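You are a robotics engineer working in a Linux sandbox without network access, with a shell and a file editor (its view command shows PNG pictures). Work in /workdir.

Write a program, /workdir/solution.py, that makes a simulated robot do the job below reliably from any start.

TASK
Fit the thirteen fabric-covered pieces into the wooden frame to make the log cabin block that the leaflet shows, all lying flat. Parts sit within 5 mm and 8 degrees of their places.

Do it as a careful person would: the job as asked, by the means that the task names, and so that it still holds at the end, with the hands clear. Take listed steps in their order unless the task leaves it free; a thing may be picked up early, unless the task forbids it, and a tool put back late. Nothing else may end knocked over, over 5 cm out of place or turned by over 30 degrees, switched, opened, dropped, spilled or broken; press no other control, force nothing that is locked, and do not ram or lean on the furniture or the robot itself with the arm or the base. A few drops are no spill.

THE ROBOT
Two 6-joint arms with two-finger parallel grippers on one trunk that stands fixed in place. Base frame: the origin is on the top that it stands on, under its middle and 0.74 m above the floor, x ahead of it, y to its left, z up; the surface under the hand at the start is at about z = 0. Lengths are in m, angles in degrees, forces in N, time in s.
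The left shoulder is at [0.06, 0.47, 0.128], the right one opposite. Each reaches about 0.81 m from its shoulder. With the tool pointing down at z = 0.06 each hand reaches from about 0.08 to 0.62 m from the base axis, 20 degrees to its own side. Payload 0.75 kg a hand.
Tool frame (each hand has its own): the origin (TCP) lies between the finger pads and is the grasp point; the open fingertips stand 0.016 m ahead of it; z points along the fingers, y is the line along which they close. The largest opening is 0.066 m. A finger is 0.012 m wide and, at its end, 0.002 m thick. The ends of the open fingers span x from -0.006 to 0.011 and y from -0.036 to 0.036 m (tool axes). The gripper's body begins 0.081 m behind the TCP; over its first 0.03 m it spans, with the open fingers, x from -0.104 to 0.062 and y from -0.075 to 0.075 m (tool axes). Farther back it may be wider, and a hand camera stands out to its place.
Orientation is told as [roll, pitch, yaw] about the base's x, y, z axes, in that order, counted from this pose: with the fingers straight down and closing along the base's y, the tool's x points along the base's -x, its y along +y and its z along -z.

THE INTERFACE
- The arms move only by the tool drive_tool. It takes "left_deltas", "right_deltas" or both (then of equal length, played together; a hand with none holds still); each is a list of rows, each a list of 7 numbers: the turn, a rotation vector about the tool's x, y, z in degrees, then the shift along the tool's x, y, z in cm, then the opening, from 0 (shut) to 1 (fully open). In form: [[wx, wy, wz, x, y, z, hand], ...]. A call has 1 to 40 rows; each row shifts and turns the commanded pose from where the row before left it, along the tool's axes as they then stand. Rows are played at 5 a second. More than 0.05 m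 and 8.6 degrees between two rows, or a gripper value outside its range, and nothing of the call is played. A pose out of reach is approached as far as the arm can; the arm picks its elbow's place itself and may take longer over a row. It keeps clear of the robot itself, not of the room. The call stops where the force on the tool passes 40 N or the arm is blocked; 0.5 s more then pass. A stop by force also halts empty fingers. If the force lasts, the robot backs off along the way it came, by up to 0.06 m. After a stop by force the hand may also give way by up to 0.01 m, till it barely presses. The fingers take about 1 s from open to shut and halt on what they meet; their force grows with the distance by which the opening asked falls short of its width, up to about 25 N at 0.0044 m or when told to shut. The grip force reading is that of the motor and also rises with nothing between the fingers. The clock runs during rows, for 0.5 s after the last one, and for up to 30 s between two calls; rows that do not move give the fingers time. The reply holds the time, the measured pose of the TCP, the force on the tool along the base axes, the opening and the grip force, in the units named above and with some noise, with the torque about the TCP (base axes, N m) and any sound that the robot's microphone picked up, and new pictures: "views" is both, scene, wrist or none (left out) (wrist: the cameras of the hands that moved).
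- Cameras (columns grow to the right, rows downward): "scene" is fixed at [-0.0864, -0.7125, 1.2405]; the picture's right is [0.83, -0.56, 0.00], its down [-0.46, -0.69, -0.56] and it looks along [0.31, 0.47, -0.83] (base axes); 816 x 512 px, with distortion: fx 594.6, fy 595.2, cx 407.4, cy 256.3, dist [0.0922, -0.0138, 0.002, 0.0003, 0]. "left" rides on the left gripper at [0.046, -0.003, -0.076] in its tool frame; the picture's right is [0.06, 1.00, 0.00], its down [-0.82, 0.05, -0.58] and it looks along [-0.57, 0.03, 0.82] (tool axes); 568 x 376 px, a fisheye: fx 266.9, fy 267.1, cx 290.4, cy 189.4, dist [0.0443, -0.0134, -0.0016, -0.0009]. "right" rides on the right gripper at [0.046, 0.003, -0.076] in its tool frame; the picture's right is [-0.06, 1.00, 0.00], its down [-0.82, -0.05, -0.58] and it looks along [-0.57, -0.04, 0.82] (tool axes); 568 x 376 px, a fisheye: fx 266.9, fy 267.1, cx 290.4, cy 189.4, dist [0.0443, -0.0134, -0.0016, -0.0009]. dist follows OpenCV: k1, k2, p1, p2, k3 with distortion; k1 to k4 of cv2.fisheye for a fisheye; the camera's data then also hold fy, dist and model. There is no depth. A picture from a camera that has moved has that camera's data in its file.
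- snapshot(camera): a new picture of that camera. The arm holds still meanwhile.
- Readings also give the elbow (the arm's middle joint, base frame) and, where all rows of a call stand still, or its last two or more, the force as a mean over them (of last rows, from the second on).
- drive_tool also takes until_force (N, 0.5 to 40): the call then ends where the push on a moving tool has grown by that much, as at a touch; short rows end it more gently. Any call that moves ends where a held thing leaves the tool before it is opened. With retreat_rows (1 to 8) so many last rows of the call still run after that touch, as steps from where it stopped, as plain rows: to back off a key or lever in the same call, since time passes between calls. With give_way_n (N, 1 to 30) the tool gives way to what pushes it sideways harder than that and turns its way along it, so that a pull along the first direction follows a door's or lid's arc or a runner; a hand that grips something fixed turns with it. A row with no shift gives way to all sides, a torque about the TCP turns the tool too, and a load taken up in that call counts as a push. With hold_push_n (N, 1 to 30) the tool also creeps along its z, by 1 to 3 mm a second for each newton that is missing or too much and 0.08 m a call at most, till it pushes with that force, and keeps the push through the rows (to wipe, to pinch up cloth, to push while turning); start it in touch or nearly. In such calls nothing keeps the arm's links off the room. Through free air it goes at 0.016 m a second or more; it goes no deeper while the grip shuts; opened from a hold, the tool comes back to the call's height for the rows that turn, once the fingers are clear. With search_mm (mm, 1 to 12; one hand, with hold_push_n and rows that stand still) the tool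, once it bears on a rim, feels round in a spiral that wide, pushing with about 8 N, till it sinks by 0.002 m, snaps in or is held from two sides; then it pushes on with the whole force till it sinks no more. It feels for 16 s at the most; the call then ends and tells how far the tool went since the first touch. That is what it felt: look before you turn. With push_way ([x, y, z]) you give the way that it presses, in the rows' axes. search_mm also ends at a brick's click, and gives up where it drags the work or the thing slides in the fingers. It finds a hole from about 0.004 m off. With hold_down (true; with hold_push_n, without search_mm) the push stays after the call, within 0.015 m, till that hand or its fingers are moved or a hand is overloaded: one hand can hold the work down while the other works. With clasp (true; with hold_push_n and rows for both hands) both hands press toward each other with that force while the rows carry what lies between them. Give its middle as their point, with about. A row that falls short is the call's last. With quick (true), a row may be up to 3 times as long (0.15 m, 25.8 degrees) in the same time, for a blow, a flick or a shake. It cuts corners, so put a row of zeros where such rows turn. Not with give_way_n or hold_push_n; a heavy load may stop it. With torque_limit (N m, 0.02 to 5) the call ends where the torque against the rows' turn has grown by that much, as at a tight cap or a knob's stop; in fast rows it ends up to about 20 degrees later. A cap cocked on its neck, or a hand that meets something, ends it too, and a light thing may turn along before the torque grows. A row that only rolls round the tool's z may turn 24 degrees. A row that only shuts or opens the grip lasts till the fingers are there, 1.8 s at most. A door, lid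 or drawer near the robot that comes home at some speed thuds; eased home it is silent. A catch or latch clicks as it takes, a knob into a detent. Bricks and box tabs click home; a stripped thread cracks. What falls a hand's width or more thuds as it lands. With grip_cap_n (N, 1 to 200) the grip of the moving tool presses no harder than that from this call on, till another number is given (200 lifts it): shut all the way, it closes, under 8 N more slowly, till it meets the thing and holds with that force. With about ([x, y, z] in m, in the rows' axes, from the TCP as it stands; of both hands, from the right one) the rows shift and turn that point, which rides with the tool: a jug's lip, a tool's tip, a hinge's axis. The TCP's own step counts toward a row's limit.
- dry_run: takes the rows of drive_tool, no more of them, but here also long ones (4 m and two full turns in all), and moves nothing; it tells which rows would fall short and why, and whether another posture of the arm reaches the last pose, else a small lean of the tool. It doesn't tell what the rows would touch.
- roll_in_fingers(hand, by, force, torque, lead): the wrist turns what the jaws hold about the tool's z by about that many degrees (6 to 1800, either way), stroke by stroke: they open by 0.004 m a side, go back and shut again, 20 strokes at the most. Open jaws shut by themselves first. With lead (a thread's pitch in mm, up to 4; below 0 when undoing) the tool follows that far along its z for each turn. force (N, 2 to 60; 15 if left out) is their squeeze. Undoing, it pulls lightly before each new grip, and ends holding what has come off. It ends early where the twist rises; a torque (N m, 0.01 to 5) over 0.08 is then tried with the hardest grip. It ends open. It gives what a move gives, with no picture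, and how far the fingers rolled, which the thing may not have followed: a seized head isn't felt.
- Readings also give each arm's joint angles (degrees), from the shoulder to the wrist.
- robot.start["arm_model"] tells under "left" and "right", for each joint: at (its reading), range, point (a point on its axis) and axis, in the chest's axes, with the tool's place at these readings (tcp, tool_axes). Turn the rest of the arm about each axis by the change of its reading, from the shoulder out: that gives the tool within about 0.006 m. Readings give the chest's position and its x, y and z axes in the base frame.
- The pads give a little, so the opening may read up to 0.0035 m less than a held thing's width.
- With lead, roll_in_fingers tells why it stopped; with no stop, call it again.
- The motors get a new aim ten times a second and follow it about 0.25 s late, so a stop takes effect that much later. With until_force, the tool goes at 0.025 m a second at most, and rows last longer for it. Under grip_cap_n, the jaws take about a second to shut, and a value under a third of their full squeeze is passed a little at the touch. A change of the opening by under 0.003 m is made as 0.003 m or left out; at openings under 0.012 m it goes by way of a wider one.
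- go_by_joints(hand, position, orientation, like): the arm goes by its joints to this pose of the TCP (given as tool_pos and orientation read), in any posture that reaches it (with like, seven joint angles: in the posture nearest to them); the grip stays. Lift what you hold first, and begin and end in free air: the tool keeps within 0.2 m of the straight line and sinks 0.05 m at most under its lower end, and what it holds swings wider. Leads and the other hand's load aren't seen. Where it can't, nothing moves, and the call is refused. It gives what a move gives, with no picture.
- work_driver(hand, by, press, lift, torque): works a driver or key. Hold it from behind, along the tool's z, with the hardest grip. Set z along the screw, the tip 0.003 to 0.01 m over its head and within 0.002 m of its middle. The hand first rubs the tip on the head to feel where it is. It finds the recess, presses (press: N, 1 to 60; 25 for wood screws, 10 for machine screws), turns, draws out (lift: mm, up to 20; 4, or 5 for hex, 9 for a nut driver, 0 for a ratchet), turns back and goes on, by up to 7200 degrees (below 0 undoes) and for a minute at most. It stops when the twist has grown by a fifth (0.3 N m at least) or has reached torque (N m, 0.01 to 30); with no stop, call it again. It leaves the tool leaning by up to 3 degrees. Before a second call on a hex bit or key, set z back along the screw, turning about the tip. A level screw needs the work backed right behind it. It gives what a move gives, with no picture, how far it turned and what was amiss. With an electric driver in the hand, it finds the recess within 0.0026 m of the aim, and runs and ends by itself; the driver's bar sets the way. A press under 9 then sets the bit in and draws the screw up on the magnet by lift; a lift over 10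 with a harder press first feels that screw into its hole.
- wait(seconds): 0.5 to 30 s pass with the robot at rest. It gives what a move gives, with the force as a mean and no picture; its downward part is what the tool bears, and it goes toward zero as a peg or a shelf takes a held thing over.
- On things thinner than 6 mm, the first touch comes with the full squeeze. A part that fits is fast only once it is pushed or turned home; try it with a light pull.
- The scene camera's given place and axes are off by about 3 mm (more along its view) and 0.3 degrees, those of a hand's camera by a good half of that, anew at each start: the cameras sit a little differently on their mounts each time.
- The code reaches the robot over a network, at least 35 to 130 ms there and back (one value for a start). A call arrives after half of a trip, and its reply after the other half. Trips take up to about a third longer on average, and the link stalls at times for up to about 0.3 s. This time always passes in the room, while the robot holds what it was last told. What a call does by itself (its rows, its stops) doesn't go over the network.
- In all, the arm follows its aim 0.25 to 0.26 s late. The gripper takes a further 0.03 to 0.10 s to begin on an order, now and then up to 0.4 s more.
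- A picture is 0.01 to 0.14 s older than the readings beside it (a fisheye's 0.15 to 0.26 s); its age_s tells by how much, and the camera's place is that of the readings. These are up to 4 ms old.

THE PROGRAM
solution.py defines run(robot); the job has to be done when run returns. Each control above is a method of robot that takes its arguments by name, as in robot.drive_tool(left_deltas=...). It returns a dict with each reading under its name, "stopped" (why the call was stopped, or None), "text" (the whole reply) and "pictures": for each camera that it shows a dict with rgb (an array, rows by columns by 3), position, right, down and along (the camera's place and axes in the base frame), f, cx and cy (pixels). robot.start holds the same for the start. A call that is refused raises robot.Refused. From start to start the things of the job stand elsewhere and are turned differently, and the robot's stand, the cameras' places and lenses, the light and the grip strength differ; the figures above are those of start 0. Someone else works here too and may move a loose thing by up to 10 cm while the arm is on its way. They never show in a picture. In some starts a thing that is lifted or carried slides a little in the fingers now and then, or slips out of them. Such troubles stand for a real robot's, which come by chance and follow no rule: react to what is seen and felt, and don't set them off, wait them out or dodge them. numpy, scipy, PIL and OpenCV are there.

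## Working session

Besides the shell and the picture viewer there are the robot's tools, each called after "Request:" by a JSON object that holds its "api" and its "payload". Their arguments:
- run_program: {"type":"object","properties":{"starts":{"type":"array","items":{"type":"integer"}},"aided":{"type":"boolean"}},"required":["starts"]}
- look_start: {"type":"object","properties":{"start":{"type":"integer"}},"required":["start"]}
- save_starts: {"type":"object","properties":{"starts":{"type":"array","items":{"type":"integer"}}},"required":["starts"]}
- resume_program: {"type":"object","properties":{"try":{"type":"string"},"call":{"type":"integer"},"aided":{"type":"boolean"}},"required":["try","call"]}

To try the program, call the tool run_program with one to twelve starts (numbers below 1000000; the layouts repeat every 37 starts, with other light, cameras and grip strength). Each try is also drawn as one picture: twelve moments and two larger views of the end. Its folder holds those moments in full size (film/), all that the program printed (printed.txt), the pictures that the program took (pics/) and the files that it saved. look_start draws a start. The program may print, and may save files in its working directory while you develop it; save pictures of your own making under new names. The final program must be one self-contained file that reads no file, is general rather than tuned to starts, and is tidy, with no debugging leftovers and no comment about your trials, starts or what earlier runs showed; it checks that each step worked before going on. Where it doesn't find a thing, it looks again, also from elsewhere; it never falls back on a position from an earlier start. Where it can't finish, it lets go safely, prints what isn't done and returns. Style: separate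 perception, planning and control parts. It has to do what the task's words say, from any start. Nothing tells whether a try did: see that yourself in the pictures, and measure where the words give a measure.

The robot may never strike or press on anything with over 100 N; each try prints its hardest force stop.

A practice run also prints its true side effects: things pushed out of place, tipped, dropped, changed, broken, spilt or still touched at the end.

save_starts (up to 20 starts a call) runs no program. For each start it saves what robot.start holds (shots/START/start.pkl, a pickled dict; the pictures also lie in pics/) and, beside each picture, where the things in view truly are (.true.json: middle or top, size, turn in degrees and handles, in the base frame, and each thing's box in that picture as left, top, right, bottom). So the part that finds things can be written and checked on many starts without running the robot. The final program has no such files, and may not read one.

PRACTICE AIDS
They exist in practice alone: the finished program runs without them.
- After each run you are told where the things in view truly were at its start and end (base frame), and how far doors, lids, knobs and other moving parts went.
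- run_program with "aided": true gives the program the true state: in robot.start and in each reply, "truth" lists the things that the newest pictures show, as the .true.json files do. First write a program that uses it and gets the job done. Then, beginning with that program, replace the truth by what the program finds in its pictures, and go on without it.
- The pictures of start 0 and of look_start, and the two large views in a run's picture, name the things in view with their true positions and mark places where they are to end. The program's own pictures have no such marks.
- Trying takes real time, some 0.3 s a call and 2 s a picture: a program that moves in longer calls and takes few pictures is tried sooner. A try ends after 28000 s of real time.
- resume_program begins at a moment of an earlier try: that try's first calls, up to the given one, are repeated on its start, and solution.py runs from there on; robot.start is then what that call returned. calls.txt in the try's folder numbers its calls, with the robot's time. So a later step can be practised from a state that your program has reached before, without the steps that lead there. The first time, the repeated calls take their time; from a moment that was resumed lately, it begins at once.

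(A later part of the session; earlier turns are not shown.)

```bash
cd /workdir && cat src/f_plan.py src/g_arm.py
```

```text
# ---------------------------------------------------------------------------
# Planning
# ---------------------------------------------------------------------------

GRIP_DEPTH = 7.5 * MM
TRAVEL_HEIGHT = 82 * MM
STRAIGHT_ELBOW = 11 * DEG
HANDOVER_COST = 3.0
LEANS = np.arange(-24, 25, 8) * DEG


def surface_points(low, high, spacing=18 * MM):
    ticks = [np.linspace(a, b, int((b - a) / spacing) + 2) for a, b in zip(low, high)]
    points = np.array(list(itertools.product(*ticks)))
    return points[(np.isclose(points, low) | np.isclose(points, high)).any(1)]


HAND_POINTS = np.vstack([
    surface_points((-0.006, -0.03, -0.02), (0.011, 0.03, 0.016)),
    surface_points((-0.015, -0.06, -0.08), (0.03, 0.06, -0.04)),
    surface_points((-0.04, -0.075, -0.13), (0.065, 0.075, -0.08)),
    surface_points((-0.115, -0.035, -0.17), (-0.04, 0.035, -0.08)),
    surface_points((-0.045, -0.045, -0.24), (0.045, 0.045, -0.13))])


def grip_pose(piece_pose, lean=0.0, along=0.0, roll=0.0):
    """The tool's pose for gripping a piece across its width. It may lean along the piece and roll about it."""
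    tips = pose((along, 0, PIECE_HEIGHT / 2 - GRIP_DEPTH), turn(X * roll) @ turn(Y * lean) @ DOWN)
    return piece_pose @ tips @ pose(-Z * FINGERTIP)


def load_points(piece, held):
    return transform(held, surface_points(-piece.box.size / 2, piece.box.size / 2))


def eased(count):
    return (1 - np.cos(np.linspace(0, np.pi, count + 1)[1:])) / 2


def line(start, end, fractions):
    step = difference(end, start)
    return [nudged(start, step * fraction) for fraction in fractions]


def slow_line(start, end, shift=1.5 * MM, angle=2 * DEG):
    step = difference(end, start)
    count = int(max(np.linalg.norm(step[:3]) / shift, np.linalg.norm(step[3:]) / angle)) + 1
    return line(start, end, np.arange(1, count + 1) / count)


def eased_line(start, end, shift=12 * MM):
    step = difference(end, start)
    return line(start, end, eased(int(max(np.linalg.norm(step[:3]) / shift, np.linalg.norm(step[3:]) / (3.5 * DEG))) + 2))


class Reach:
    """Judges poses and lays out routes for one arm among the known obstacles."""

    def __init__(self, calibration, scene):
        self.calibration, self.kinematics, self.scene = calibration, calibration.kinematics, scene

    def clearance(self, tool, load=None):
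        points = transform(tool, HAND_POINTS if load is None else np.vstack([HAND_POINTS, load]))
        return min(box.distance(points).min() for box in self.scene.obstacles)

    def cost(self, tool, load=None, near=None, margin=12 * MM):
        """How awkward a pose is; infinite where it is out of reach or too near an obstacle."""
        clearance = self.clearance(tool, load)
        joints = self.calibration.joints(tool, near) if clearance >= margin else None
        if joints is None:
            return np.inf
        limits, bend = self.kinematics.limits, joints[2] - STRAIGHT_ELBOW
        if bend < 15 * DEG or (joints < limits[:, 0] + 4 * DEG).any() or (joints > limits[:, 1] - 4 * DEG).any():
            return np.inf
        return float(ramp(bend, 40 * DEG, 15 * DEG) + ramp(clearance, 35 * MM, 12 * MM)
                     + 0.5 * ramp(abs(joints[5]), 130 * DEG, 175 * DEG))

    def visit_cost(self, tools, load=None):
        """The cost of coming down from the travel height through these poses."""
        worst = 0.0
        for tool in [*tools, at_height(tools[0], TRAVEL_HEIGHT)]:
            worst = max(worst, self.cost(tool, load) if worst < np.inf else worst)
        return worst

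    def second_viewpoint(self, above, piece):
        """A pose beside this one from which the piece's height and its nearer end show."""
        sideways, backward = unit(above[:3, 1] * (1, 1, 0)), unit(above[:3, 0] * (1, 1, 0))
        best = max(0.0, piece.length / 2 - 40 * MM)
        options = [(shifted(above, sideways * side + backward * back + Z * 15 * MM), (best - back) / 0.05 + (40 * MM - abs(side)) / 0.03)
                   for side in np.array([40, -40, 20, -20, 0]) * MM for back in (best, best / 2, 0, -30 * MM) if side or back]
        return min(options, key=lambda option: self.cost(option[0]) + option[1])[0]

    def arc(self, start, end, inward, upward):
        """Poses along a swing about the shoulder that bulges inward and upward by so much."""
        shoulder, sign = self.kinematics.points[0], self.kinematics.sign
        places = np.array([start[:3, 3], end[:3, 3]]) - shoulder
        radius, heading = np.hypot(places[:, 0], places[:, 1]), np.arctan2(places[:, 1], places[:, 0])
        roll = [self.kinematics.guess(tool)[5] for tool in (start, end)]
        yaw = yaw_of(start) + np.array([0, sign * (roll[1] - roll[0]) + heading[1] - heading[0]])
        leans = [turn_vector(turn(-Z * angle) @ tool[:3, :3] @ DOWN @ turn(Z * np.pi)) for angle, tool in zip(yaw, (start, end))]
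        length = np.linalg.norm([np.ptp(radius), np.ptp(heading) * radius.max(), np.ptp(places[:, 2])]) + abs(inward) + upward
        count = int(max(length / (22 * MM), (np.ptp(yaw) + np.linalg.norm(leans[1] - leans[0])) / (4.5 * DEG))) + 3
        poses = []
        for fraction in eased(count):
            mix, bulge = np.array([1 - fraction, fraction]), np.sin(np.pi * fraction)
            place = turn(Z * (mix @ heading)) @ X * (mix @ radius - inward * bulge) + Z * (mix @ places[:, 2] + upward * bulge)
            poses.append(pose(shoulder + place, turn(Z * (mix @ yaw)) @ turn(mix @ leans) @ turn(Z * np.pi) @ DOWN))
        return poses

    def routes(self, start, end, load=None):
        """Clear routes between two poses, the most direct first."""
        margin = min(12 * MM, self.clearance(start, load) - MM, self.clearance(end, load) - MM)
        for upward, inward in itertools.product((0, 0.08), (0, 0.03, 0.06, -0.05, 0.1, 0.15, -0.1, 0.2)):
            poses = self.arc(start, end, inward, upward)
            if all(self.cost(tool, load, margin=margin) < np.inf for tool in poses[2:-1:2]):
                yield poses


def insertion_poses(scene, piece):
    """The held piece's poses from above its slot until it is level inside it.

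    One end dips in, short of its wall, is pushed against that wall, and keeps
    pushing while the other end comes down. Between walls on all sides, a corner dips.
    """
    slot, (low_rim, high_rim, _, inner_rim) = scene.slot(piece), scene.rims(piece)
    enclosed = inner_rim > FRAME_FLOOR + MM
    dip, back = (3.2 + 0.3 * piece.cells) * MM, -(3.5 + 0.4 * piece.cells) * MM
    pitch = np.arcsin(max(0.0, high_rim - low_rim + 2 * dip) / piece.length)
    roll = np.arcsin(2 * dip / CELL) * enclosed
    corner = np.array([piece.length, CELL, -PIECE_HEIGHT]) / 2

    def posed(along, outward, height, tilt):
        place = transform(slot, corner + (along, outward, 0))
        axes = slot[:3, :3] @ turn(np.array([-roll, pitch, 0]) * tilt)
        return pose(np.r_[place[:2], height], axes) @ pose(-corner)

    push = np.array([2.5, 3.5]) * MM
    outward = push if enclosed else (0.8 * back, 0.8 * back)
    return [posed(back, back, FRAME_FLOOR + PIECE_HEIGHT + 6 * MM, 1),
            posed(back, back, low_rim - dip, 1),
            posed(push[0], outward[0], low_rim - dip, 1),
            posed(push[1], outward[1], min(low_rim, high_rim) - dip - MM, 0)]


def seating_poses(scene, piece, level, held):
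    """The tool's poses with the level piece against the outer wall, and then as deep as floor and fingertips allow."""
    place = transform(scene.slot(piece), (0.5 * MM, 2.5 * MM, 0))
    home = pose(place, level[:3, :3]) @ inverse(held)
    tips = transform(home, [[-6 * MM, 0, FINGERTIP], [6 * MM, 0, FINGERTIP]])[:, 2].min()
    return shifted(home, Z * (level[2, 3] - place[2])), shifted(home, Z * max(MM, max(scene.rims(piece)[2:]) + MM - tips))


@dataclass
class Grip:
    """How an arm takes a piece."""

    cost: float
    side: str
    quarters: int
    lean: float
    along: float
    roll: float

    def tool(self, piece_pose):
        return grip_pose(without_roll(piece_pose), self.lean, self.along, self.roll)


def finger_room(neighbours, tool):
    """The room beside a gripped piece for the fingertips."""
    tips = transform(tool, list(itertools.product((-6 * MM, 6 * MM), (-CELL / 2, CELL / 2), (FINGERTIP,))))
    return min(box.distance(tips).min() for box in neighbours if box.material != "wood")


def placings(scene, reach, piece, held):
    """The cost and the quarter turns of each way in which the held piece can go into its slot."""
    poses, load = insertion_poses(scene, piece), load_points(piece, held)
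    costs = [(reach.visit_cost([turned_about(poses[step], quarters) @ inverse(held) for step in (0, 3)], load), quarters)
             for quarters in piece.turns]
    return sorted(option for option in costs if option[0] < np.inf)


def plan_grips(scene, reaches, piece, where):
    """The ways to take a piece that lies there, the best first."""
    neighbours, grips = scene.neighbours(piece), []
    offsets = (0.0, -0.2 * piece.length, 0.2 * piece.length) if piece.cells > 2 else (0.0,)
    for (side, reach), lean, along in itertools.product(reaches.items(), LEANS, offsets):
        placing = None
        for quarters, roll in itertools.product(piece.turns, np.array([0, -14, 14]) * DEG):
            tool = grip_pose(without_roll(turned_about(where, quarters)), lean, along, roll)
            cost = reach.visit_cost([tool])
            if cost < np.inf:
                placing = placing or placings(scene, reach, piece, inverse(grip_pose(np.eye(4), lean, along))) + [(HANDOVER_COST, None)]
                cost += (lean / (16 * DEG)) ** 2 + 1.2 * bool(along) + 2.5 * bool(roll)
                cost += 4 * ramp(finger_room(neighbours, tool), 11 * MM, 3 * MM)
                grips.append(Grip(cost + min(placing[0][0], HANDOVER_COST), side, quarters, lean, along, roll))
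    return sorted(grips, key=lambda grip: grip.cost)


def resting_places(scene, reaches, side, piece, held):
    """Free places on the mat where one arm can put a piece down for a better grip, the best first."""
    top, places = scene.top, []
    mat = top.materials["mat"].copy()
    for box in scene.neighbours(piece) + scene.obstacles:
        mat[box.distance(top.points) < 15 * MM] = 0
    for yaw in np.arange(0, 180, 30) * DEG:
        free = top.mean(mat, yaw, (0, 0), (piece.length + 20 * MM, CELL + 30 * MM))[::8, ::8] > 0.9
        places += [flat_pose(x, y, PIECE_HEIGHT / 2, yaw) for x, y, _ in top.points[::8, ::8][free]]
    best_grips = [(reach, inverse(grip_pose(np.eye(4), lean))) for reach in reaches.values() for lean in LEANS]
    onward = sorted(((options[0][0] + tilt_of(grip) / (16 * DEG), index) for index, (reach, grip) in enumerate(best_grips)
                     for options in [placings(scene, reach, piece, grip)] if options))[:4]
    rated = []
    for place in sorted(places, key=lambda place: np.linalg.norm(place[:2, 3] - scene.frame[:2, 3]))[:400:2]:
        turned = [turned_about(place, quarters) for quarters in piece.turns]
        put, place = min(((reaches[side].visit_cost([option @ inverse(held)], load_points(piece, held)), option) for option in turned),
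                         key=lambda option: option[0])
        if put < np.inf:
            take = min((cost + best_grips[index][0].visit_cost([option @ inverse(best_grips[index][1])])
                        for cost, index in onward for option in turned), default=np.inf)
            rated.append((put + min(take, 10), place))
    return [place for _, place in sorted(rated, key=lambda option: option[0])]


def pressing_poses(scene, reaches, piece):
    """The arms and poses for pressing a piece's higher end home with shut fingers, the best first."""
    slot, (_, ahead, behind) = scene.slot(piece), scene.misfit(piece, piece.pose)
    spot = slot @ pose(X * (piece.length - CELL) / 2 * np.clip((ahead - behind) / (3 * MM), -1, 1))
    options = [(side, grip_pose(turned_about(spot, quarters), lean), lean) for side in reaches for quarters in range(4) for lean in LEANS]
    options = [(reaches[side].visit_cost([tool]) + abs(lean) / (8 * DEG), side, tool) for side, tool, lean in options]
    return [(side, tool) for cost, side, tool in sorted(options, key=lambda option: option[0]) if cost < np.inf]


# For two rounds of looking: the left tool's x, y and z, and its pitch and yaw in degrees. The right arm mirrors them.
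VIEWPOINTS = (((0.33, 0.13, 0.22, 0, 0), (0.21, 0.10, 0.24, 0, 0), (0.15, 0.21, 0.24, 26, 0),
               (0.22, 0.32, 0.24, 0, 0), (0.43, 0.31, 0.24, 0, 0), (0.31, 0.48, 0.24, 0, 0)),
              ((0.39, 0.09, 0.19, 0, 0), (0.27, 0.08, 0.19, 0, 0), (0.16, 0.12, 0.2, 10, 0), (0.13, 0.24, 0.2, 15, -30),
               (0.27, 0.27, 0.19, 0, 0), (0.46, 0.35, 0.19, 0, 0), (0.42, 0.52, 0.19, 0, 0), (0.28, 0.55, 0.2, 15, 0)))
PARKING = VIEWPOINTS[0][-1]


def viewpoint(sign, x, y, z, pitch, yaw):
    return pose((x, sign * y, z), turn(Z * sign * yaw * DEG) @ turn(Y * pitch * DEG) @ DOWN)


def block_viewpoints(scene, sign):
    """Poses above the frame's half on one arm's side."""
    x, y = scene.frame[:2, 3]
    return [viewpoint(sign, x + ahead, sign * y + 0.04, 0.11, 0, 0) for ahead in (-0.05, 0.03)]
# ---------------------------------------------------------------------------
# Control: one arm
# ---------------------------------------------------------------------------

class Trouble(Exception):
    """A step could not be made or did not work."""


class Friction:
    """Learns how far each joint trails its command: a sag, plus friction against the way it last moved."""

    def __init__(self):
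        self.state = np.array([[0, 0.2], [0.4, 0.7], [0, 0.55], [0, 0.2], [0, 0.25], [0, 0.25]]) * DEG
        self.covariance = np.tile(np.diag([0.4 * DEG, 0.12 * DEG]) ** 2, (6, 1, 1))

    def lag(self, way):
        return self.state[:, 0] + self.state[:, 1] * way

    def learn(self, way, lag, travel):
        self.covariance += np.diag([0.02 * DEG + min(0.01 * travel, 0.2 * DEG), 0.01 * DEG]) ** 2
        slope = np.c_[np.ones(6), way]
        spread = np.einsum("jab,jb->ja", self.covariance, slope)
        noise = 0.05 * DEG + min(0.01 * travel, 0.15 * DEG)
        gain = spread / ((spread * slope).sum(1, keepdims=True) + noise ** 2)
        self.state += gain * (lag - self.lag(way))[:, None]
        self.covariance -= gain[:, :, None] * spread[:, None, :]


class Arm:
    def __init__(self, robot, side, scene):
        self.robot, self.side = robot, side
        self.kinematics = Kinematics(robot.start, side)
        self.aim = tool_reading(robot.start, side)
        self.calibration = Calibration(self.kinematics, inverse(self.aim) @ View(robot.start["pictures"][side]).pose)
        self.reach = Reach(self.calibration, scene)
        self.friction = Friction()
        self.way = np.zeros(6)
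        self.opening = FULL_OPENING
        self.mat = self.held = None
        self.read(robot.start)

    def read(self, reply):
        self.reading = tool_reading(reply, self.side)
        joints = np.array(reply[self.side + "_joint angles"])[Kinematics.JOINTS] * DEG
        solved = self.kinematics.solve(self.reading, joints)
        self.joints = joints if solved is None else solved
        self.gap = reply[self.side + "_finger_gap"]

    @property
    def tool(self):
        return self.calibration.tool(self.joints)

    @property
    def grips(self):
        return self.opening == 0 and self.gap > 15 * MM

    def develop(self, picture):
        """The view of a picture just taken; it also refines the calibration."""
        view = View(picture)
        view.pose = self.tool @ self.calibration.mount
        located = locate_on_grid(view)
        view.on_grid = located is not None and self.calibration.update(self.joints, *located)
        view.pose = self.tool @ self.calibration.mount
        view.mask_fingers(self.calibration.mount, self.gap)
        mat = mat_colour(view.rgb) if view.on_grid or self.mat is None else None
        self.mat = self.mat if mat is None else mat
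        view.materials = material_maps(view.rgb, self.mat)
        return view

    def look(self):
        return self.develop(self.robot.snapshot(camera=self.side)["pictures"][self.side])

    def rows(self, path, longest=1):
        """Rows that lead the joints through these true poses in spite of their lag, the last aim, and the joints' ways."""
        rows, aim, way, joints, anchor = [], self.aim, self.way, self.joints, self.joints
        for tool in path:
            joints = self.calibration.joints(tool, joints)
            if joints is None:
                raise Trouble("out of reach")
            moves = np.abs(joints - anchor) > 0.04 * DEG
            way, anchor = np.where(moves, np.sign(joints - anchor), way), np.where(moves, joints, anchor)
            target = self.kinematics.forward(joints + self.friction.lag(way))
            step = difference(target, aim)
            parts = int(max(np.linalg.norm(step[:3]) / (48 * MM), np.linalg.norm(step[3:]) / (8.3 * DEG)) / longest) + 1
            for target in line(aim, target, np.arange(1, parts + 1) / parts):
                local = inverse(aim) @ target
                rows.append([*(turn_vector(local[:3, :3]) / DEG).tolist(), *(local[:3, 3] * 100).tolist(),
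                             float(self.opening / FULL_OPENING)])
                aim = target
        return rows, aim, way

    def can_follow(self, path):
        """Asks the robot whether it would meet itself or fall short on this path."""
        try:
            rows = self.rows(path[::-1][::len(path) // 20 + 1][::-1], longest=10)[0]
            return "short" not in self.robot.dry_run(**{self.side + "_deltas": rows})["text"]
        except (Trouble, self.robot.Refused):
            return False

    def play(self, rows):
        for first in range(0, len(rows), 40):
            reply = self.robot.drive_tool(**{self.side + "_deltas": rows[first:first + 40]})
            self.read(reply)
            if reply["stopped"] or "short" in reply["text"] or "out of reach" in reply["text"]:
                self.aim, self.way = self.reading, np.zeros(6)
                raise Trouble(reply["stopped"] or "fell short")

    def still_rows(self, count):
        return [[0.0] * 6 + [float(self.opening / FULL_OPENING)]] * count

    def follow(self, path, rest=1, touching=False):
        before = self.joints
        rows, self.aim, self.way = self.rows(path)
        self.play(rows + self.still_rows(rest))
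        aimed = self.kinematics.solve(self.aim, self.joints)
        if aimed is not None and not touching:
            self.friction.learn(self.way, aimed - self.joints, np.abs(self.joints - before).max())

    def move(self, tool, rest=1, touching=False):
        self.follow(eased_line(self.tool, tool), rest, touching)

    def rise(self):
        if self.tool[2, 3] < TRAVEL_HEIGHT - 8 * MM:
            self.move(at_height(self.tool, TRAVEL_HEIGHT))

    def route(self, tool, load=None, onward=()):
        """A clear route to the pose, from which the poses onward can be reached too; None if there is none."""
        self.rise()
        routes = itertools.islice(self.reach.routes(self.tool, tool, load), 4)
        return next((path for path in routes if self.can_follow(path[::2] + [tool] + [end for end in onward for _ in range(3)])), None)

    def travel(self, tool, load=None, onward=()):
        """Goes there if it can; returns whether it did."""
        path = self.route(tool, load, onward)
        if path is not None:
            self.follow(path)
        return path is not None

    def settle(self, tool, shift=MM, angle=0.5 * DEG, tries=3):
        """Corrects the pose in free air until it is that near."""
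        for _ in range(tries):
            miss = difference(tool, self.tool)
            if np.linalg.norm(miss[:3] * (1, 1, 0.7)) < shift and np.linalg.norm(miss[3:] * (0.7, 0.7, 1)) < angle:
                return
            self.follow(line(self.tool, tool, (0.3, 0.6, 0.85, 1)), rest=0)

    def slide(self, start, end, way=Z, within=1.2 * MM, most=3 * MM):
        """Moves slowly while touching; then, till it is within so much of the end along that way, aims beyond it."""
        self.follow(slow_line(start, end), rest=0, touching=True)
        trim = 0.0
        for _ in range(4):
            miss = (end - self.tool)[:3, 3] @ way
            if abs(miss) < within or abs(trim) >= most:
                return
            trim = np.clip(trim + 0.6 * miss, -most, most)
            self.follow([shifted(end, way * trim)], rest=0, touching=True)

    def set_opening(self, opening):
        self.opening = opening
        self.play(self.still_rows(1))
```

```bash
cd /workdir && cat src/h_job.py
```

```text
# ---------------------------------------------------------------------------
# Control: the job
# ---------------------------------------------------------------------------

def note(*args, **kw):
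    pass


class Job:
    def __init__(self, robot):
        self.scene = Scene()
        self.arms = {side: Arm(robot, side, self.scene) for side in ("left", "right")}
        self.reaches = {side: arm.reach for side, arm in self.arms.items()}
        self.arms_agree, self.in_work = False, None
        for side, arm in self.arms.items():
            arm.develop(robot.start["pictures"][side])

    def park(self, arm):
        goal = viewpoint(arm.kinematics.sign, *PARKING)
        if np.linalg.norm(goal[:3, 3] - arm.tool[:3, 3]) > 0.05 and not arm.travel(goal):
            raise Trouble("no clear way to park an arm")

    def use(self, side):
        """The arm on that side, with the other one out of its way."""
        self.park(self.arms["right" if side == "left" else "left"])
        return self.arms[side]

    def match_origins(self, views):
        """Makes both arms count the grid's cells from the same one, by the frame that both see."""
        left, right = (find_frame(views[side], frame_boxes()) for side in ("left", "right"))
        self.arms_agree = left is not None and right is not None
        if self.arms_agree:
            self.scene.base = flattened(self.arms["left"].calibration.base)
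            shift = np.round((left - right)[:3, 3] / GRID_PITCH) * GRID_PITCH
            self.arms["right"].calibration.shift_origin(shift)
            for view in views["right"]:
                view.pose = shifted(view.pose, shift)

    def survey(self):
        """Looks over the table, and again from elsewhere if something is missing."""
        views = {side: [] for side in self.arms}
        for viewpoints in VIEWPOINTS:
            for side in self.arms:
                arm = self.use(side)
                arm.opening = FULL_OPENING
                views[side] += [arm.look() for spot in viewpoints if arm.travel(viewpoint(arm.kinematics.sign, *spot))]
            if not self.arms_agree:
                self.match_origins(views)
            if self.arms_agree and self.scene.take_stock(views["left"] + views["right"]):
                break
        note("survey", scene=self.scene)

    def examine(self, piece, views):
        """Measures a piece where it should lie, and forgets that place if it isn't there."""
        scene = self.scene
        if np.linalg.norm(piece.pose[:2, 3] - scene.frame[:2, 3]) < FRAME_INNER * 0.7:
            scene.track_frame(views, [piece.box.placed(piece.pose)])
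        fit, cover = scene.measure(piece, views)
        note("piece", views=views, fit=fit, boxes=[piece.box], guess=piece.pose, others=scene.neighbours(piece), cover=cover)
        if not is_convincing(fit, cover):
            piece.forget()
            raise Trouble("it is not where it was expected")
        piece.pose = fit.pose

    def approach(self, piece):
        """Brings the best arm above the piece, measures the piece from two sides and notes its print."""
        for grip in plan_grips(self.scene, self.reaches, piece, piece.pose)[:12]:
            arm, tool = self.use(grip.side), grip.tool(turned_about(piece.pose, grip.quarters))
            above = at_height(tool, max(TRAVEL_HEIGHT, tool[2, 3] + 35 * MM))
            arm.opening = FULL_OPENING
            if arm.travel(arm.reach.second_viewpoint(above, piece), onward=[above, tool]):
                note("plan", piece=str(piece), grip=grip)
                views = [arm.look()]
                arm.move(above)
                views.append(arm.look())
                expected = piece.pose = turned_about(piece.pose, grip.quarters)
                piece.marks = None
                self.examine(piece, views)
                piece.pose = min((turned_about(piece.pose, quarters) for quarters in piece.turns),
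                                 key=lambda option: np.linalg.norm(difference(option, expected)))
                piece.marks = pattern_marks(views[1], piece.box.placed(piece.pose))
                return arm, grip
        piece.forget()
        raise Trouble("no arm reaches it")

    def look_at_hand(self, arm, piece, over_frame=False):
        """Measures how the piece sits in the fingers, and where the frame is."""
        view, scene = arm.look(), self.scene
        tracked = not over_frame or scene.track_frame([view], [piece.box.placed(arm.tool @ arm.held)])
        fit = fit_held(view, piece, arm.tool @ arm.held, scene.neighbours(piece))
        note("held", views=[view], fit=fit, boxes=[piece.box], guess=arm.tool @ arm.held, tool=arm.tool, others=scene.neighbours(piece))
        if not arm.grips or fit.quality < 0.4:
            raise Trouble("it does not sit in the fingers as it should")
        arm.held = without_roll(inverse(arm.tool) @ fit.pose, -Z)
        return tracked

    def pick(self, arm, piece, grip):
        tool, neighbours = grip.tool(piece.pose), self.scene.neighbours(piece)
        tips = transform(tool, list(itertools.product((-6 * MM, 6 * MM), (-16 * MM, 16 * MM), (FINGERTIP,))))
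        tool = shifted(tool, Z * np.clip(top_height(self.scene.block(self.scene.frame), tips) + MM - tips[:, 2].min(), 0, 4 * MM))
        arm.opening = CELL + np.clip(2 * (finger_room(neighbours, tool) - 3 * MM), 6 * MM, 11 * MM)
        arm.move(shifted(tool, Z * 14 * MM), rest=0)
        arm.settle(shifted(tool, Z * 14 * MM), 1.5 * MM, DEG)
        arm.move(tool, rest=0)
        arm.settle(tool, 1.5 * MM, DEG, 2)
        arm.set_opening(0)
        if arm.gap > CELL - MM:
            arm.play(arm.still_rows(3))
        note("shut", gap=arm.gap, miss=difference(arm.tool, tool))
        if not CELL - 4 * MM < arm.gap < CELL + MM:
            raise Trouble("the fingers did not shut on its sides")
        held = inverse(arm.tool) @ piece.pose
        along = unit(held[:3, 0] * (1, 0, 1))
        arm.held = pose(held[:3, 3] * (1, 0, 1), np.column_stack([along, Y, np.cross(along, Y)]))
        arm.move(at_height(tool, max(TRAVEL_HEIGHT, tool[2, 3] + 35 * MM)))
        self.look_at_hand(arm, piece)

    def let_go(self, arm, piece):
        if arm.held is not None:
            piece.pose, arm.held = arm.tool @ arm.held, None
        arm.set_opening(CELL + 6 * MM)
        arm.rise()

    def put_down(self, arm, piece, places):
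        """Puts the held piece at the first of these places that the arm reaches."""
        for place in places:
            tool = place @ inverse(arm.held)
            if arm.travel(at_height(tool, TRAVEL_HEIGHT), load_points(piece, arm.held), [tool]):
                arm.move(shifted(tool, Z * 4 * MM), rest=0)
                arm.slide(shifted(tool, Z * 4 * MM), tool)
                note("put down", miss=difference(arm.tool, tool))
                return self.let_go(arm, piece)
        raise Trouble("there is no place to put it down")

    def try_insertion(self, arm, piece, quarters):
        """Works the held piece into its slot; backs out again and returns False if it doesn't go in."""
        scene = self.scene

        def tools():
            return [turned_about(step, quarters) @ inverse(arm.held) for step in insertion_poses(scene, piece)]

        arm.move(tools()[0])
        self.look_at_hand(arm, piece, over_frame=True)
        above, dipped, pushed, level = tools()
        arm.settle(above)
        note("step", k="above", end=above, arm=arm, piece=piece)
        arm.follow(slow_line(above, dipped), rest=0)
        arm.settle(dipped, 1.5 * MM, DEG, 2)
        note("step", k="dipped", end=dipped, arm=arm, piece=piece)
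        if arm.tool[2, 3] < dipped[2, 3] + 2.5 * MM:
            beside, home = seating_poses(scene, piece, level @ arm.held, arm.held)
            arm.slide(dipped, pushed, most=2 * MM)
            note("step", k="pushed", end=pushed, arm=arm, piece=piece)
            arm.slide(pushed, level)
            note("step", k="level", end=level, arm=arm, piece=piece)
            arm.slide(level, beside, scene.slot(piece)[:3, 1], within=3.5 * MM, most=4 * MM)
            note("step", k="beside", end=beside, arm=arm, piece=piece)
            arm.slide(beside, home, most=6 * MM)
            note("step", k="home", end=home, arm=arm, piece=piece)
            arm.play(arm.still_rows(1))
            self.look_at_hand(arm, piece, over_frame=True)
            note("inside", misfit=np.round(np.array(scene.misfit(piece, arm.tool @ arm.held)) / MM, 1), rims=scene.rims(piece))
            if scene.is_inside(piece, arm.tool @ arm.held):
                return True
        arm.follow(slow_line(arm.tool, at_height(arm.tool, above[2, 3] + 3 * MM), 2.5 * MM), touching=True)
        self.look_at_hand(arm, piece, over_frame=True)
        return False

    def insert(self, arm, piece):
        """Puts the held piece into its slot, or down where a better grip can be had."""
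        scene = self.scene
        depth = PIECE_HEIGHT / 2 - transform(inverse(arm.held), Z * FINGERTIP)[2]
        for _, quarters in placings(scene, arm.reach, piece, arm.held) if 3 * MM < depth < 12 * MM else ():
            steps = [turned_about(step, quarters) @ inverse(arm.held) for step in insertion_poses(scene, piece)]
            if arm.travel(at_height(steps[0], TRAVEL_HEIGHT + 10 * MM), load_points(piece, arm.held), steps[1::2]):
                if not self.look_at_hand(arm, piece, over_frame=True):
                    self.put_down(arm, piece, [without_roll(piece.pose)])
                    piece.pose = None
                    raise Trouble("the frame is not where it was")
                if any(self.try_insertion(arm, piece, quarters) for _ in range(3)):
                    self.let_go(arm, piece)
                    piece.pose = turned_about(scene.slot(piece), quarters)
                    return self.inspect(arm, piece)
                break
        self.put_down(arm, piece, resting_places(scene, self.reaches, arm.side, piece, arm.held)[:15])

    def inspect(self, arm, piece):
        arm.set_opening(FULL_OPENING)
        views = [arm.look()]
        if arm.travel(arm.reach.second_viewpoint(arm.tool, piece)):
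            views.append(arm.look())
        self.examine(piece, views)

    def press_home(self, piece):
        for side, tool in pressing_poses(self.scene, self.reaches, piece)[:8]:
            arm = self.use(side)
            if arm.travel(at_height(tool, TRAVEL_HEIGHT), onward=[tool]):
                arm.set_opening(0)
                above = shifted(tool, Z * 24 * MM)
                arm.move(above)
                arm.settle(above, 1.5 * MM, DEG)
                arm.follow(slow_line(above, tool), touching=True)
                note("pressed", miss=difference(arm.tool, tool))
                arm.move(at_height(tool, TRAVEL_HEIGHT))
                piece.pose = min((turned_about(self.scene.slot(piece), quarters) for quarters in piece.turns),
                                 key=lambda option: np.linalg.norm(difference(option, piece.pose)))
                return self.inspect(arm, piece)

    def attempt(self, piece):
        scene = self.scene
        if piece.pose is None:
            self.survey()
        if piece.pose is None:
            raise Trouble("it was not found")
        arm, grip = self.approach(piece)
        if not scene.is_seated(piece):
            self.pick(arm, piece, grip)
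            self.insert(arm, piece)
        if scene.is_inside(piece, piece.pose) and max(scene.misfit(piece, piece.pose)[1:]) > SEATED:
            self.press_home(piece)
        note("result", piece=str(piece), misfit=np.round(np.array(scene.misfit(piece, piece.pose)) / MM, 1))
        piece.fitted = scene.is_seated(piece)

    def free_hands(self):
        """Puts down what is held, opens the hands and lifts them."""
        for arm in self.arms.values():
            piece = self.in_work
            if arm.grips and arm.held is not None:
                arm.rise()
                try:
                    self.put_down(arm, piece, resting_places(self.scene, self.reaches, arm.side, piece, arm.held)[:15])
                except Trouble:
                    pass
            if arm.held is not None and not arm.grips:
                piece.pose = arm.held = None
            if arm.opening == 0:
                self.let_go(arm, piece)
            arm.rise()

    def fit(self, piece):
        """Fits one piece, recovering from what goes wrong; returns whether it is in."""
        self.in_work = piece
        for _ in range(8):
            try:
                self.free_hands()
                self.attempt(piece)
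            except Trouble as trouble:
                print(f"Trying again with the {piece}: {trouble}.")
                note("trouble", piece=str(piece), why=str(trouble))
            if piece.fitted:
                return True
        return False

    def check_block(self):
        """Looks over the finished block, and takes every piece that seems out of place for a loose one."""
        scene, views = self.scene, []
        for side in self.arms:
            arm = self.use(side)
            views += [arm.look() for spot in block_viewpoints(scene, arm.kinematics.sign) if arm.travel(spot)]
        if not scene.track_frame(views):
            self.survey()
        for piece in scene.pieces:
            piece.pose, piece.fitted = scene.slot(piece), False
            fit, cover = scene.measure(piece, best_views(views, piece.pose, 3))
            note("check", piece=str(piece), q=round(fit.quality, 2), cover=round(cover, 2), misfit=np.round(np.array(scene.misfit(piece, fit.pose)) / MM, 1))
            piece.fitted = is_convincing(fit, cover) and max(scene.misfit(piece, fit.pose)) < SEATED + MM

    def build(self):
        """Fits the pieces in the leaflet's order, and goes over those again that the check finds amiss."""
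        for round_ in range(3):
            if not all(self.fit(piece) for piece in self.scene.loose):
                return
            if round_ < 2:
                self.check_block()
            if not self.scene.loose:
                return

    def finish(self):
        self.free_hands()
        for arm in self.arms.values():
            self.park(arm)


def run(robot):
    job = Job(robot)
    for step in (job.build, job.finish):
        try:
            step()
        except Trouble as trouble:
            print(f"Could not go on: {trouble}.")
    if job.scene.loose:
        print("Not fitted:", ", ".join(map(str, job.scene.loose)))
```

```bash
cd /workdir && cat src/d_block.py
```

```text
# ---------------------------------------------------------------------------
# Perception: the frame, the leaflet and the pieces
# ---------------------------------------------------------------------------

@dataclass(eq=False)
class Piece:
    """A piece of the block. Its slot's x runs along it toward the piece before it; its y points outward."""

    fabric: str
    cells: int
    slot: np.ndarray
    pose: np.ndarray = None
    marks: np.ndarray = None
    fitted: bool = False
    missed_at: tuple = ()

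    def __str__(self):
        return f"{self.fabric} {self.cells}-cell piece"

    def forget(self):
        """Notes that the place where it was thought to lie led to nothing."""
        self.pose, self.missed_at = None, (*self.missed_at, self.pose[:3, 3])

    @property
    def length(self):
        return self.cells * CELL

    @property
    def turns(self):
        """The quarter turns that leave its shape the same."""
        return range(0, 4, 1 if self.cells == 1 else 2)

    @property
    def box(self):
        """Its visible shape, without the rounding of its edges."""
        return Box(np.eye(4), np.array([self.length - MM, CELL - MM, PIECE_HEIGHT]), self.fabric, self.marks)

    @property
    def slot_box(self):
        return Box(self.slot, np.array([self.length, CELL, PIECE_HEIGHT]), self.fabric)


def without_roll(piece_pose, up=Z):
    """The piece's pose, turned about the middle line of its top until that is level across."""
    along = piece_pose[:3, 0]
    across = unit(np.cross(up, along))
    top = transform(piece_pose, Z * PIECE_HEIGHT / 2)
    return pose(top, np.column_stack([along, across, np.cross(along, across)])) @ pose(-Z * PIECE_HEIGHT / 2)


def log_cabin():
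    """The leaflet's block in its order: three rings from the outside in (far, left, near, right), then the centre."""
    height, pieces = FRAME_FLOOR + PIECE_HEIGHT / 2, []
    for ring, fabrics in zip((3, 2, 1), (("blue", "pink"), ("purple", "yellow"), ("teal", "white"))):
        for side, (shorter, along) in enumerate(((0, 0), (1, -0.5), (1, -0.5), (2, 0))):
            slot = flat_pose(0, 0, height, (side - 1) * np.pi / 2) @ pose((along * CELL, ring * CELL, 0))
            pieces.append(Piece(fabrics[side // 2], 2 * ring + 1 - shorter, slot))
    return pieces + [Piece("red", 1, flat_pose(0, 0, height, -np.pi / 2))]


def frame_boxes():
    rail = np.array([(FRAME_OUTER - FRAME_INNER) / 2, FRAME_OUTER, FRAME_HEIGHT])
    middle = pose(((FRAME_OUTER + FRAME_INNER) / 4, 0, FRAME_HEIGHT / 2))
    floor = Box(pose(Z * FRAME_FLOOR / 2), np.array([FRAME_INNER, FRAME_INNER, FRAME_FLOOR]), "wood")
    return [floor] + [Box(flat_pose(0, 0, 0, side * np.pi / 2) @ middle, rail, "rail") for side in range(4)]


SEATED = 3 * MM
POINTS_PER_EDGE = 25
LEAFLET_SIZE = np.array([0.004, 0.42, 0.297])
LEAFLET_PANEL = Box(pose(axes=turn(Y * 28 * DEG)) @ pose(Z * LEAFLET_SIZE[2] / 2), LEAFLET_SIZE, "white")
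LEAFLET_STAND = Box(pose((0.13, 0, 0.06)), np.array([0.12, 0.42, 0.12]), "white")
MAST = [Box(pose(Z * 0.015), np.array([0.11, 0.11, 0.03]), "white"), Box(pose(Z * 0.1), np.array([0.07, 0.07, 0.2]), "white")]


class TopMap:
    """What several views show of each material, as seen from straight above at the height of the pieces' tops."""

    PITCH = 2.5 * MM

    def __init__(self, views, hidden_by=()):
        x, y = np.arange(-0.12, 0.74, self.PITCH), np.arange(-0.8, 0.8, self.PITCH)
        self.points = np.stack(np.broadcast_arrays(x[None], y[:, None], PIECE_HEIGHT + BOARD_HEIGHT / 2), -1)
        totals, weights = dict.fromkeys([*HUES, "white"], 0), 0
        for view in views:
            pixels, offsets = view.project(self.points), self.points - view.pose[:3, 3]
            distance, rays = np.linalg.norm(offsets, axis=-1), unit(offsets)
            seen = view.shows(pixels) & (rays[..., 2] < -0.45)
            for box in hidden_by:
                seen &= np.isinf(box.entry(view.pose[:3, 3], rays)[0])
            samples = {name: sample(view.materials[name], pixels) for name in totals}
            weight = (seen * (rays[..., 2] * 0.3 / distance) ** 4 * np.clip(sum(samples.values()), 0.2, 1)).astype(np.float32)
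            totals, weights = {name: totals[name] + weight * samples[name] for name in totals}, weights + weight
        self.materials = {name: total / (weights + 1e-4) for name, total in totals.items()}

    def table(self):
        """The area that the mat spans."""
        mat = cv2.morphologyEx((self.materials["mat"] > 0.7).astype(np.uint8), cv2.MORPH_OPEN, np.ones((11, 11), np.uint8))
        return cv2.fillConvexPoly(np.zeros_like(mat), cv2.convexHull(cv2.findNonZero(mat)), 1) if mat.any() else mat

    def mean(self, image, yaw, middle, size):
        """At each spot, the image's mean over a rectangle that lies at middle in axes turned by yaw."""
        half = int((np.abs(middle) + np.divide(size, 2)).sum() / self.PITCH) + 1
        spots = np.dstack(np.meshgrid(*[np.arange(-half, half + 1) * self.PITCH] * 2)) @ turn(Z * yaw)[:2, :2]
        kernel = ramp(np.abs(spots - middle) - np.divide(size, 2), self.PITCH / 2, -self.PITCH / 2).prod(-1)
        return cv2.filter2D(image, -1, kernel / kernel.sum(), borderType=cv2.BORDER_CONSTANT)

    def peaks(self, score, yaws, count=1):
        """The score and pose at the highest peaks of score(yaw)."""
        scores = np.array([score(yaw) for yaw in yaws])
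        best = scores.max(0)
        spots = np.argwhere(best == cv2.dilate(best, np.ones((9, 9), np.uint8)))
        spots = spots[np.argsort(-best[tuple(spots.T)])[:count]]
        return [(best[row, column], flat_pose(*self.points[row, column, :2], 0, yaws[scores[:, row, column].argmax()]))
                for row, column in spots]


def best_views(views, where, count):
    """The views that show a place most squarely and most fully."""
    points = transform(where, list(itertools.product((-CELL, 0, CELL), (-CELL, 0, CELL), (0,))))

    def worth(view):
        offset = where[:3, 3] - view.pose[:3, 3]
        return view.shows(view.project(points)).mean() * -offset[2] / (offset @ offset)

    return sorted(views, key=worth, reverse=True)[:count]


def find_frame(views, boxes):
    """The frame's pose, its x pointing away from the robot; None if it doesn't show."""
    top = TopMap(views)
    rail, width = top.materials["rail"], (FRAME_OUTER - FRAME_INNER) / 2

    def score(yaw):
        sides = [top.mean(rail, yaw + side * np.pi / 2, (FRAME_OUTER / 2 - width / 2, 0), (width, FRAME_OUTER)) for side in range(4)]
        return np.mean(sides, 0) + np.min(sides, 0) - top.mean(rail, yaw, (0, 0), (FRAME_INNER - CELL,) * 2)

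    guess = top.peaks(score, np.arange(-45, 45, 5) * DEG)[0][1]
    fit = fit_boxes(best_views(views, guess, 3), boxes, guess, on_table(5 * MM, 2 * DEG), spacing=5 * MM)
    note("find frame", fit=fit)
    return flattened(fit.pose) if fit.quality > 0.4 else None


def find_leaflet(views, frame):
    """The pose of the leaflet's lower edge behind the frame; None if it doesn't show."""
    top = TopMap(views)
    paper, mat, width = top.materials["white"], top.materials["mat"], LEAFLET_SIZE[1]
    behind = top.points[..., 0] > frame[0, 3] + FRAME_OUTER / 4

    def score(yaw):
        edge = top.mean(paper - mat, yaw, (CELL / 2, 0), (CELL, width)) + top.mean(mat - paper, yaw, (-CELL / 2, 0), (CELL, width))
        return behind * (edge + sum(top.mean(mat, yaw, (CELL, way * (width + 2 * CELL) / 2), (2 * CELL, CELL)) for way in (1, -1)) / 4)

    guess = top.peaks(score, np.arange(-30, 31, 3) * DEG)[0][1] @ pose(X * 15 * MM)
    fit = fit_boxes(best_views(views, guess, 4), [LEAFLET_PANEL], guess, on_table(10 * MM, 2 * DEG), spacing=10 * MM)
    note("find leaflet", fit=fit)
    return flattened(fit.pose) if fit.quality > 0.3 else None


def coverage(views, piece, where, others):
    """How evenly the piece's fabric covers its cells there, less how far it goes on beyond them."""
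    middles = [(along - (piece.cells - 1) / 2, 0, 0) for along in (*range(piece.cells), -1, piece.cells)]
    middles += [(0, -1, 0), (0, 1, 0)] * (piece.cells == 1)
    spots = np.array(list(itertools.product(*[np.linspace(-9, 9, 7) * MM] * 2, [PIECE_HEIGHT / 2])))
    points = transform(where, spots + np.array(middles)[:, None] * CELL)
    total, count = 0, 0
    for view in views:
        pixels, rays = view.project(points), unit(points[piece.cells:] - view.pose[:3, 3])
        counted = view.shows(pixels)
        for box in [piece.box.placed(where), *others]:
            if box.material == piece.fabric or (piece.fabric == "white" and box.material in WHITE_IN_PRINT):
                counted[piece.cells:] &= np.isinf(box.entry(view.pose[:3, 3], rays)[0])
        total, count = total + (counted * sample(view.materials[piece.fabric], pixels)).sum(1), count + counted.sum(1)
    inside, beyond = np.split(total / np.maximum(count, 10), [piece.cells])
    return (inside.min() - beyond.max()) / max(inside.mean(), 0.4)


def best_fit(views, piece, guesses, spread, others):
    near = [box for box in others if box.distance(guesses[0][:3, 3]) < piece.length / 2 + 2 * CELL]
    return max((fit_boxes(views, [piece.box], guess, spread, near) for guess in guesses), key=lambda fit: fit.support * fit.quality)


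def fit_lying(views, piece, guess, others=()):
    """Fits a piece that lies near a guess. A square whose print is not known is tried at three turns."""
    angles = (0, 30 * DEG, -30 * DEG) if piece.cells == 1 and piece.marks is None else (0,)
    spread = np.r_[5 * MM, 5 * MM, 3 * MM, np.array([7, min(8, 16 / piece.cells), 5 if piece.cells > 2 else 8]) * DEG]
    return best_fit(views, piece, [guess @ pose(axes=turn(Z * angle)) for angle in angles], spread, others)


def is_convincing(fit, cover):
    return fit.quality > 0.45 and fit.quality + cover > 0.9 and fit.pose[2, 3] > PIECE_HEIGHT / 2 - 4 * MM


def fit_held(view, piece, guess, others):
    """Fits a piece between the fingers, where it may have slid along or tipped."""
    spread = [2.5 * MM, MM, 2 * MM, 0.4 * DEG, 3 * DEG, 0.7 * DEG]
    fit = best_fit([view], piece, [guess], spread, others)
    if fit.quality < 0.75:
        slides = itertools.product(np.array([0, -7, 7]) * MM, np.array([0, -9, 9]) * DEG)
        wider = best_fit([view], piece, [guess @ pose(X * along, turn(Y * tip)) for along, tip in slides], np.multiply(spread, 1.3), others)
        fit = wider if wider.quality > fit.quality + 0.05 else fit
    return fit


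def piece_candidates(top, views, piece, taken):
    """The worth and pose of the places, clear of the boxes that are taken, that look like the piece."""
    cloth = cv2.morphologyEx(top.materials["yellow"], cv2.MORPH_OPEN, np.ones((15, 15), np.uint8))
    cloth = cv2.morphologyEx(cloth, cv2.MORPH_CLOSE, np.ones((61, 61), np.uint8))
    fabric = top.materials[piece.fabric] * top.table() * (1 - 0.9 * cv2.dilate(cloth, np.ones((5, 5), np.uint8)))
    for box in taken:
        if box.size[2] > CELL:
            fabric[box.distance(top.points) < 15 * MM] = 0
        elif box.material == piece.fabric or (piece.fabric == "white" and box.material != "wood"):
            fabric[box.ground_distance(top.points) < 2 * MM] = 0

    def score(yaw):
        inside = top.mean(fabric, yaw, (0, 0), (piece.length - 4 * MM, CELL - 4 * MM))
        ends = [top.mean(fabric, yaw, (way * (piece.length / 2 + 10 * MM), 0), (12 * MM, CELL)) for way in (1, -1)]
        sides = [top.mean(fabric, yaw, (0, way * (CELL / 2 + 8 * MM)), (piece.length, 10 * MM)) for way in (1, -1)]
        return inside - (sum(sides) + sum(ends) / 2) / 3 - np.max(sides + ends, 0) / 4

    yaws = np.arange(0, 90 if piece.cells == 1 else 180, 6 if piece.cells > 3 else 10) * DEG
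    peaks = top.peaks(score, yaws, (8 if piece.fabric == "white" else 4) + len(piece.missed_at))
    for height, guess in peaks:
        if height > max(0.05, 0.4 * peaks[0][0]):
            seen_in = best_views(views, guess, 3)
            level = max(ground_height(taken, piece, guess), BOARD_HEIGHT / 2) + PIECE_HEIGHT / 2
            fit = fit_lying(seen_in, piece, at_height(guess, level), taken)
            cover = coverage(seen_in, piece, fit.pose, taken)
            note("candidate", piece=piece, height=height, fit=fit, cover=cover)
            if fit.quality + cover + height > 1.4:
                misses = sum(np.linalg.norm(place - fit.pose[:3, 3]) < 15 * MM for place in piece.missed_at)
                yield fit.quality + cover + height - 0.6 * misses, fit.pose


def top_height(boxes, points):
    """The height of the highest level box under any of the points."""
    return max((box.pose[2, 3] + box.size[2] / 2 for box in boxes if box.ground_distance(points).min() < 0), default=0.0)


def ground_height(boxes, piece, where):
    """The height at which a piece would rest on the boxes, taking the mean of its two halves."""
    half = np.outer(np.linspace(0, piece.length / 2 - 6 * MM, 5), X)
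    return np.mean([top_height(boxes, transform(where, way * half)) for way in (1, -1)])


def find_pieces(top, views, pieces, taken):
    """The poses of those pieces that the views show. White is sought last, as other prints hold white too."""
    found = {}
    for white in (False, True):
        boxes = taken + [piece.box.placed(where) for piece, where in found.items()]
        candidates = [(worth, piece, where) for piece in pieces if (piece.fabric == "white") == white
                      for worth, where in piece_candidates(top, views, piece, boxes)]
        for _, piece, where in sorted(candidates, key=lambda candidate: -candidate[0]):
            middles = transform(where, np.outer(np.arange(piece.cells) - (piece.cells - 1) / 2, X * CELL))
            if piece not in found and all(other.box.placed(place).distance(middles).min() > 0 for other, place in found.items()):
                found[piece] = where
    return found


class Scene:
    """What is known of the things on the table."""

    def __init__(self):
        self.pieces = log_cabin()
        self.base = np.eye(4)
        self.frame = self.leaflet = self.top = None

    @property
    def loose(self):
        return [piece for piece in self.pieces if not piece.fitted]

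    @property
    def obstacles(self):
        """The things that stand tall."""
        leaflet = [] if self.leaflet is None else [box.placed(self.leaflet) for box in (LEAFLET_PANEL, LEAFLET_STAND)]
        return [box.placed(self.base) for box in MAST] + leaflet

    def block(self, where=np.eye(4)):
        """The frame with the pieces that are fitted."""
        return [box.placed(where) for box in frame_boxes() + [piece.slot_box for piece in self.pieces if piece.fitted]]

    def neighbours(self, piece):
        """The things that lie low, but for this piece."""
        lying = [other for other in self.loose if other is not piece and other.pose is not None]
        return self.block(self.frame) + [other.box.placed(other.pose) for other in lying]

    def slot(self, piece):
        return self.frame @ piece.slot

    def rims(self, piece):
        """The heights around a piece's slot: ahead, behind, outward and inward."""
        probes = np.array([X * (piece.length + CELL), -X * (piece.length + CELL), Y * 2 * CELL, -Y * 2 * CELL]) / 2
        return [top_height(self.block(), transform(piece.slot, probe[None])) for probe in probes]

    def misfit(self, piece, where):
        """How far a piece lies off its slot: sideways at worst, and upward at its end ahead and its end behind."""
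        corners = np.array([(x, y, PIECE_HEIGHT) for x in (piece.length, -piece.length) for y in (CELL, -CELL)]) / 2
        where = inverse(self.slot(piece)) @ without_roll(where)
        misses = [transform(turned_about(where, quarters), corners) - corners for quarters in piece.turns]
        miss = min(misses, key=np.linalg.norm)
        return np.abs(miss[:, :2]).max(), miss[:2, 2].max(), miss[2:, 2].max()

    def is_inside(self, piece, where):
        """Whether both ends of a piece are down between the walls of its slot."""
        sideways, *rises = self.misfit(piece, where)
        return sideways < 5 * MM and all(FRAME_FLOOR + rise < rim - 3 * MM for rise, rim in zip(rises, self.rims(piece)))

    def is_seated(self, piece):
        return max(self.misfit(piece, piece.pose)) < SEATED

    def measure(self, piece, views):
        """The fit of a piece near where it should lie, and how well its fabric covers that place."""
        neighbours = self.neighbours(piece)
        fit = fit_lying(views, piece, piece.pose, neighbours)
        return fit, coverage(views, piece, fit.pose, neighbours)

    def track_frame(self, views, others=()):
        """Follows small moves of the frame; False if it isn't where it was."""
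        fit = fit_boxes(views, self.block(), self.frame, on_table(3 * MM, DEG), others, 5 * MM)
        note("frame", views=views, fit=fit, boxes=self.block(), others=others, guess=self.frame)
        if fit.quality > 0.45:
            known = np.diag(np.square(on_table(1.5 * MM, 0.4 * DEG)))
            gain = known @ np.linalg.inv(known + POINTS_PER_EDGE * fit.covariance)
            self.frame = flattened(nudged(self.frame, gain @ difference(fit.pose, self.frame)))
        return fit.quality > 0.45

    def take_stock(self, views):
        """Finds everything anew; returns whether nothing is missing."""
        frame = find_frame(views, self.block())
        if frame is None:
            return False
        self.frame, leaflet = frame, find_leaflet(views, frame)
        self.leaflet = self.leaflet if leaflet is None else leaflet
        self.top = TopMap(views, self.obstacles)
        for piece in self.loose:
            piece.pose = piece.marks = None
        for piece, where in find_pieces(self.top, views, self.loose, self.obstacles + self.block(frame)).items():
            piece.pose = where
        return self.leaflet is not None and all(piece.pose is not None for piece in self.loose)
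```

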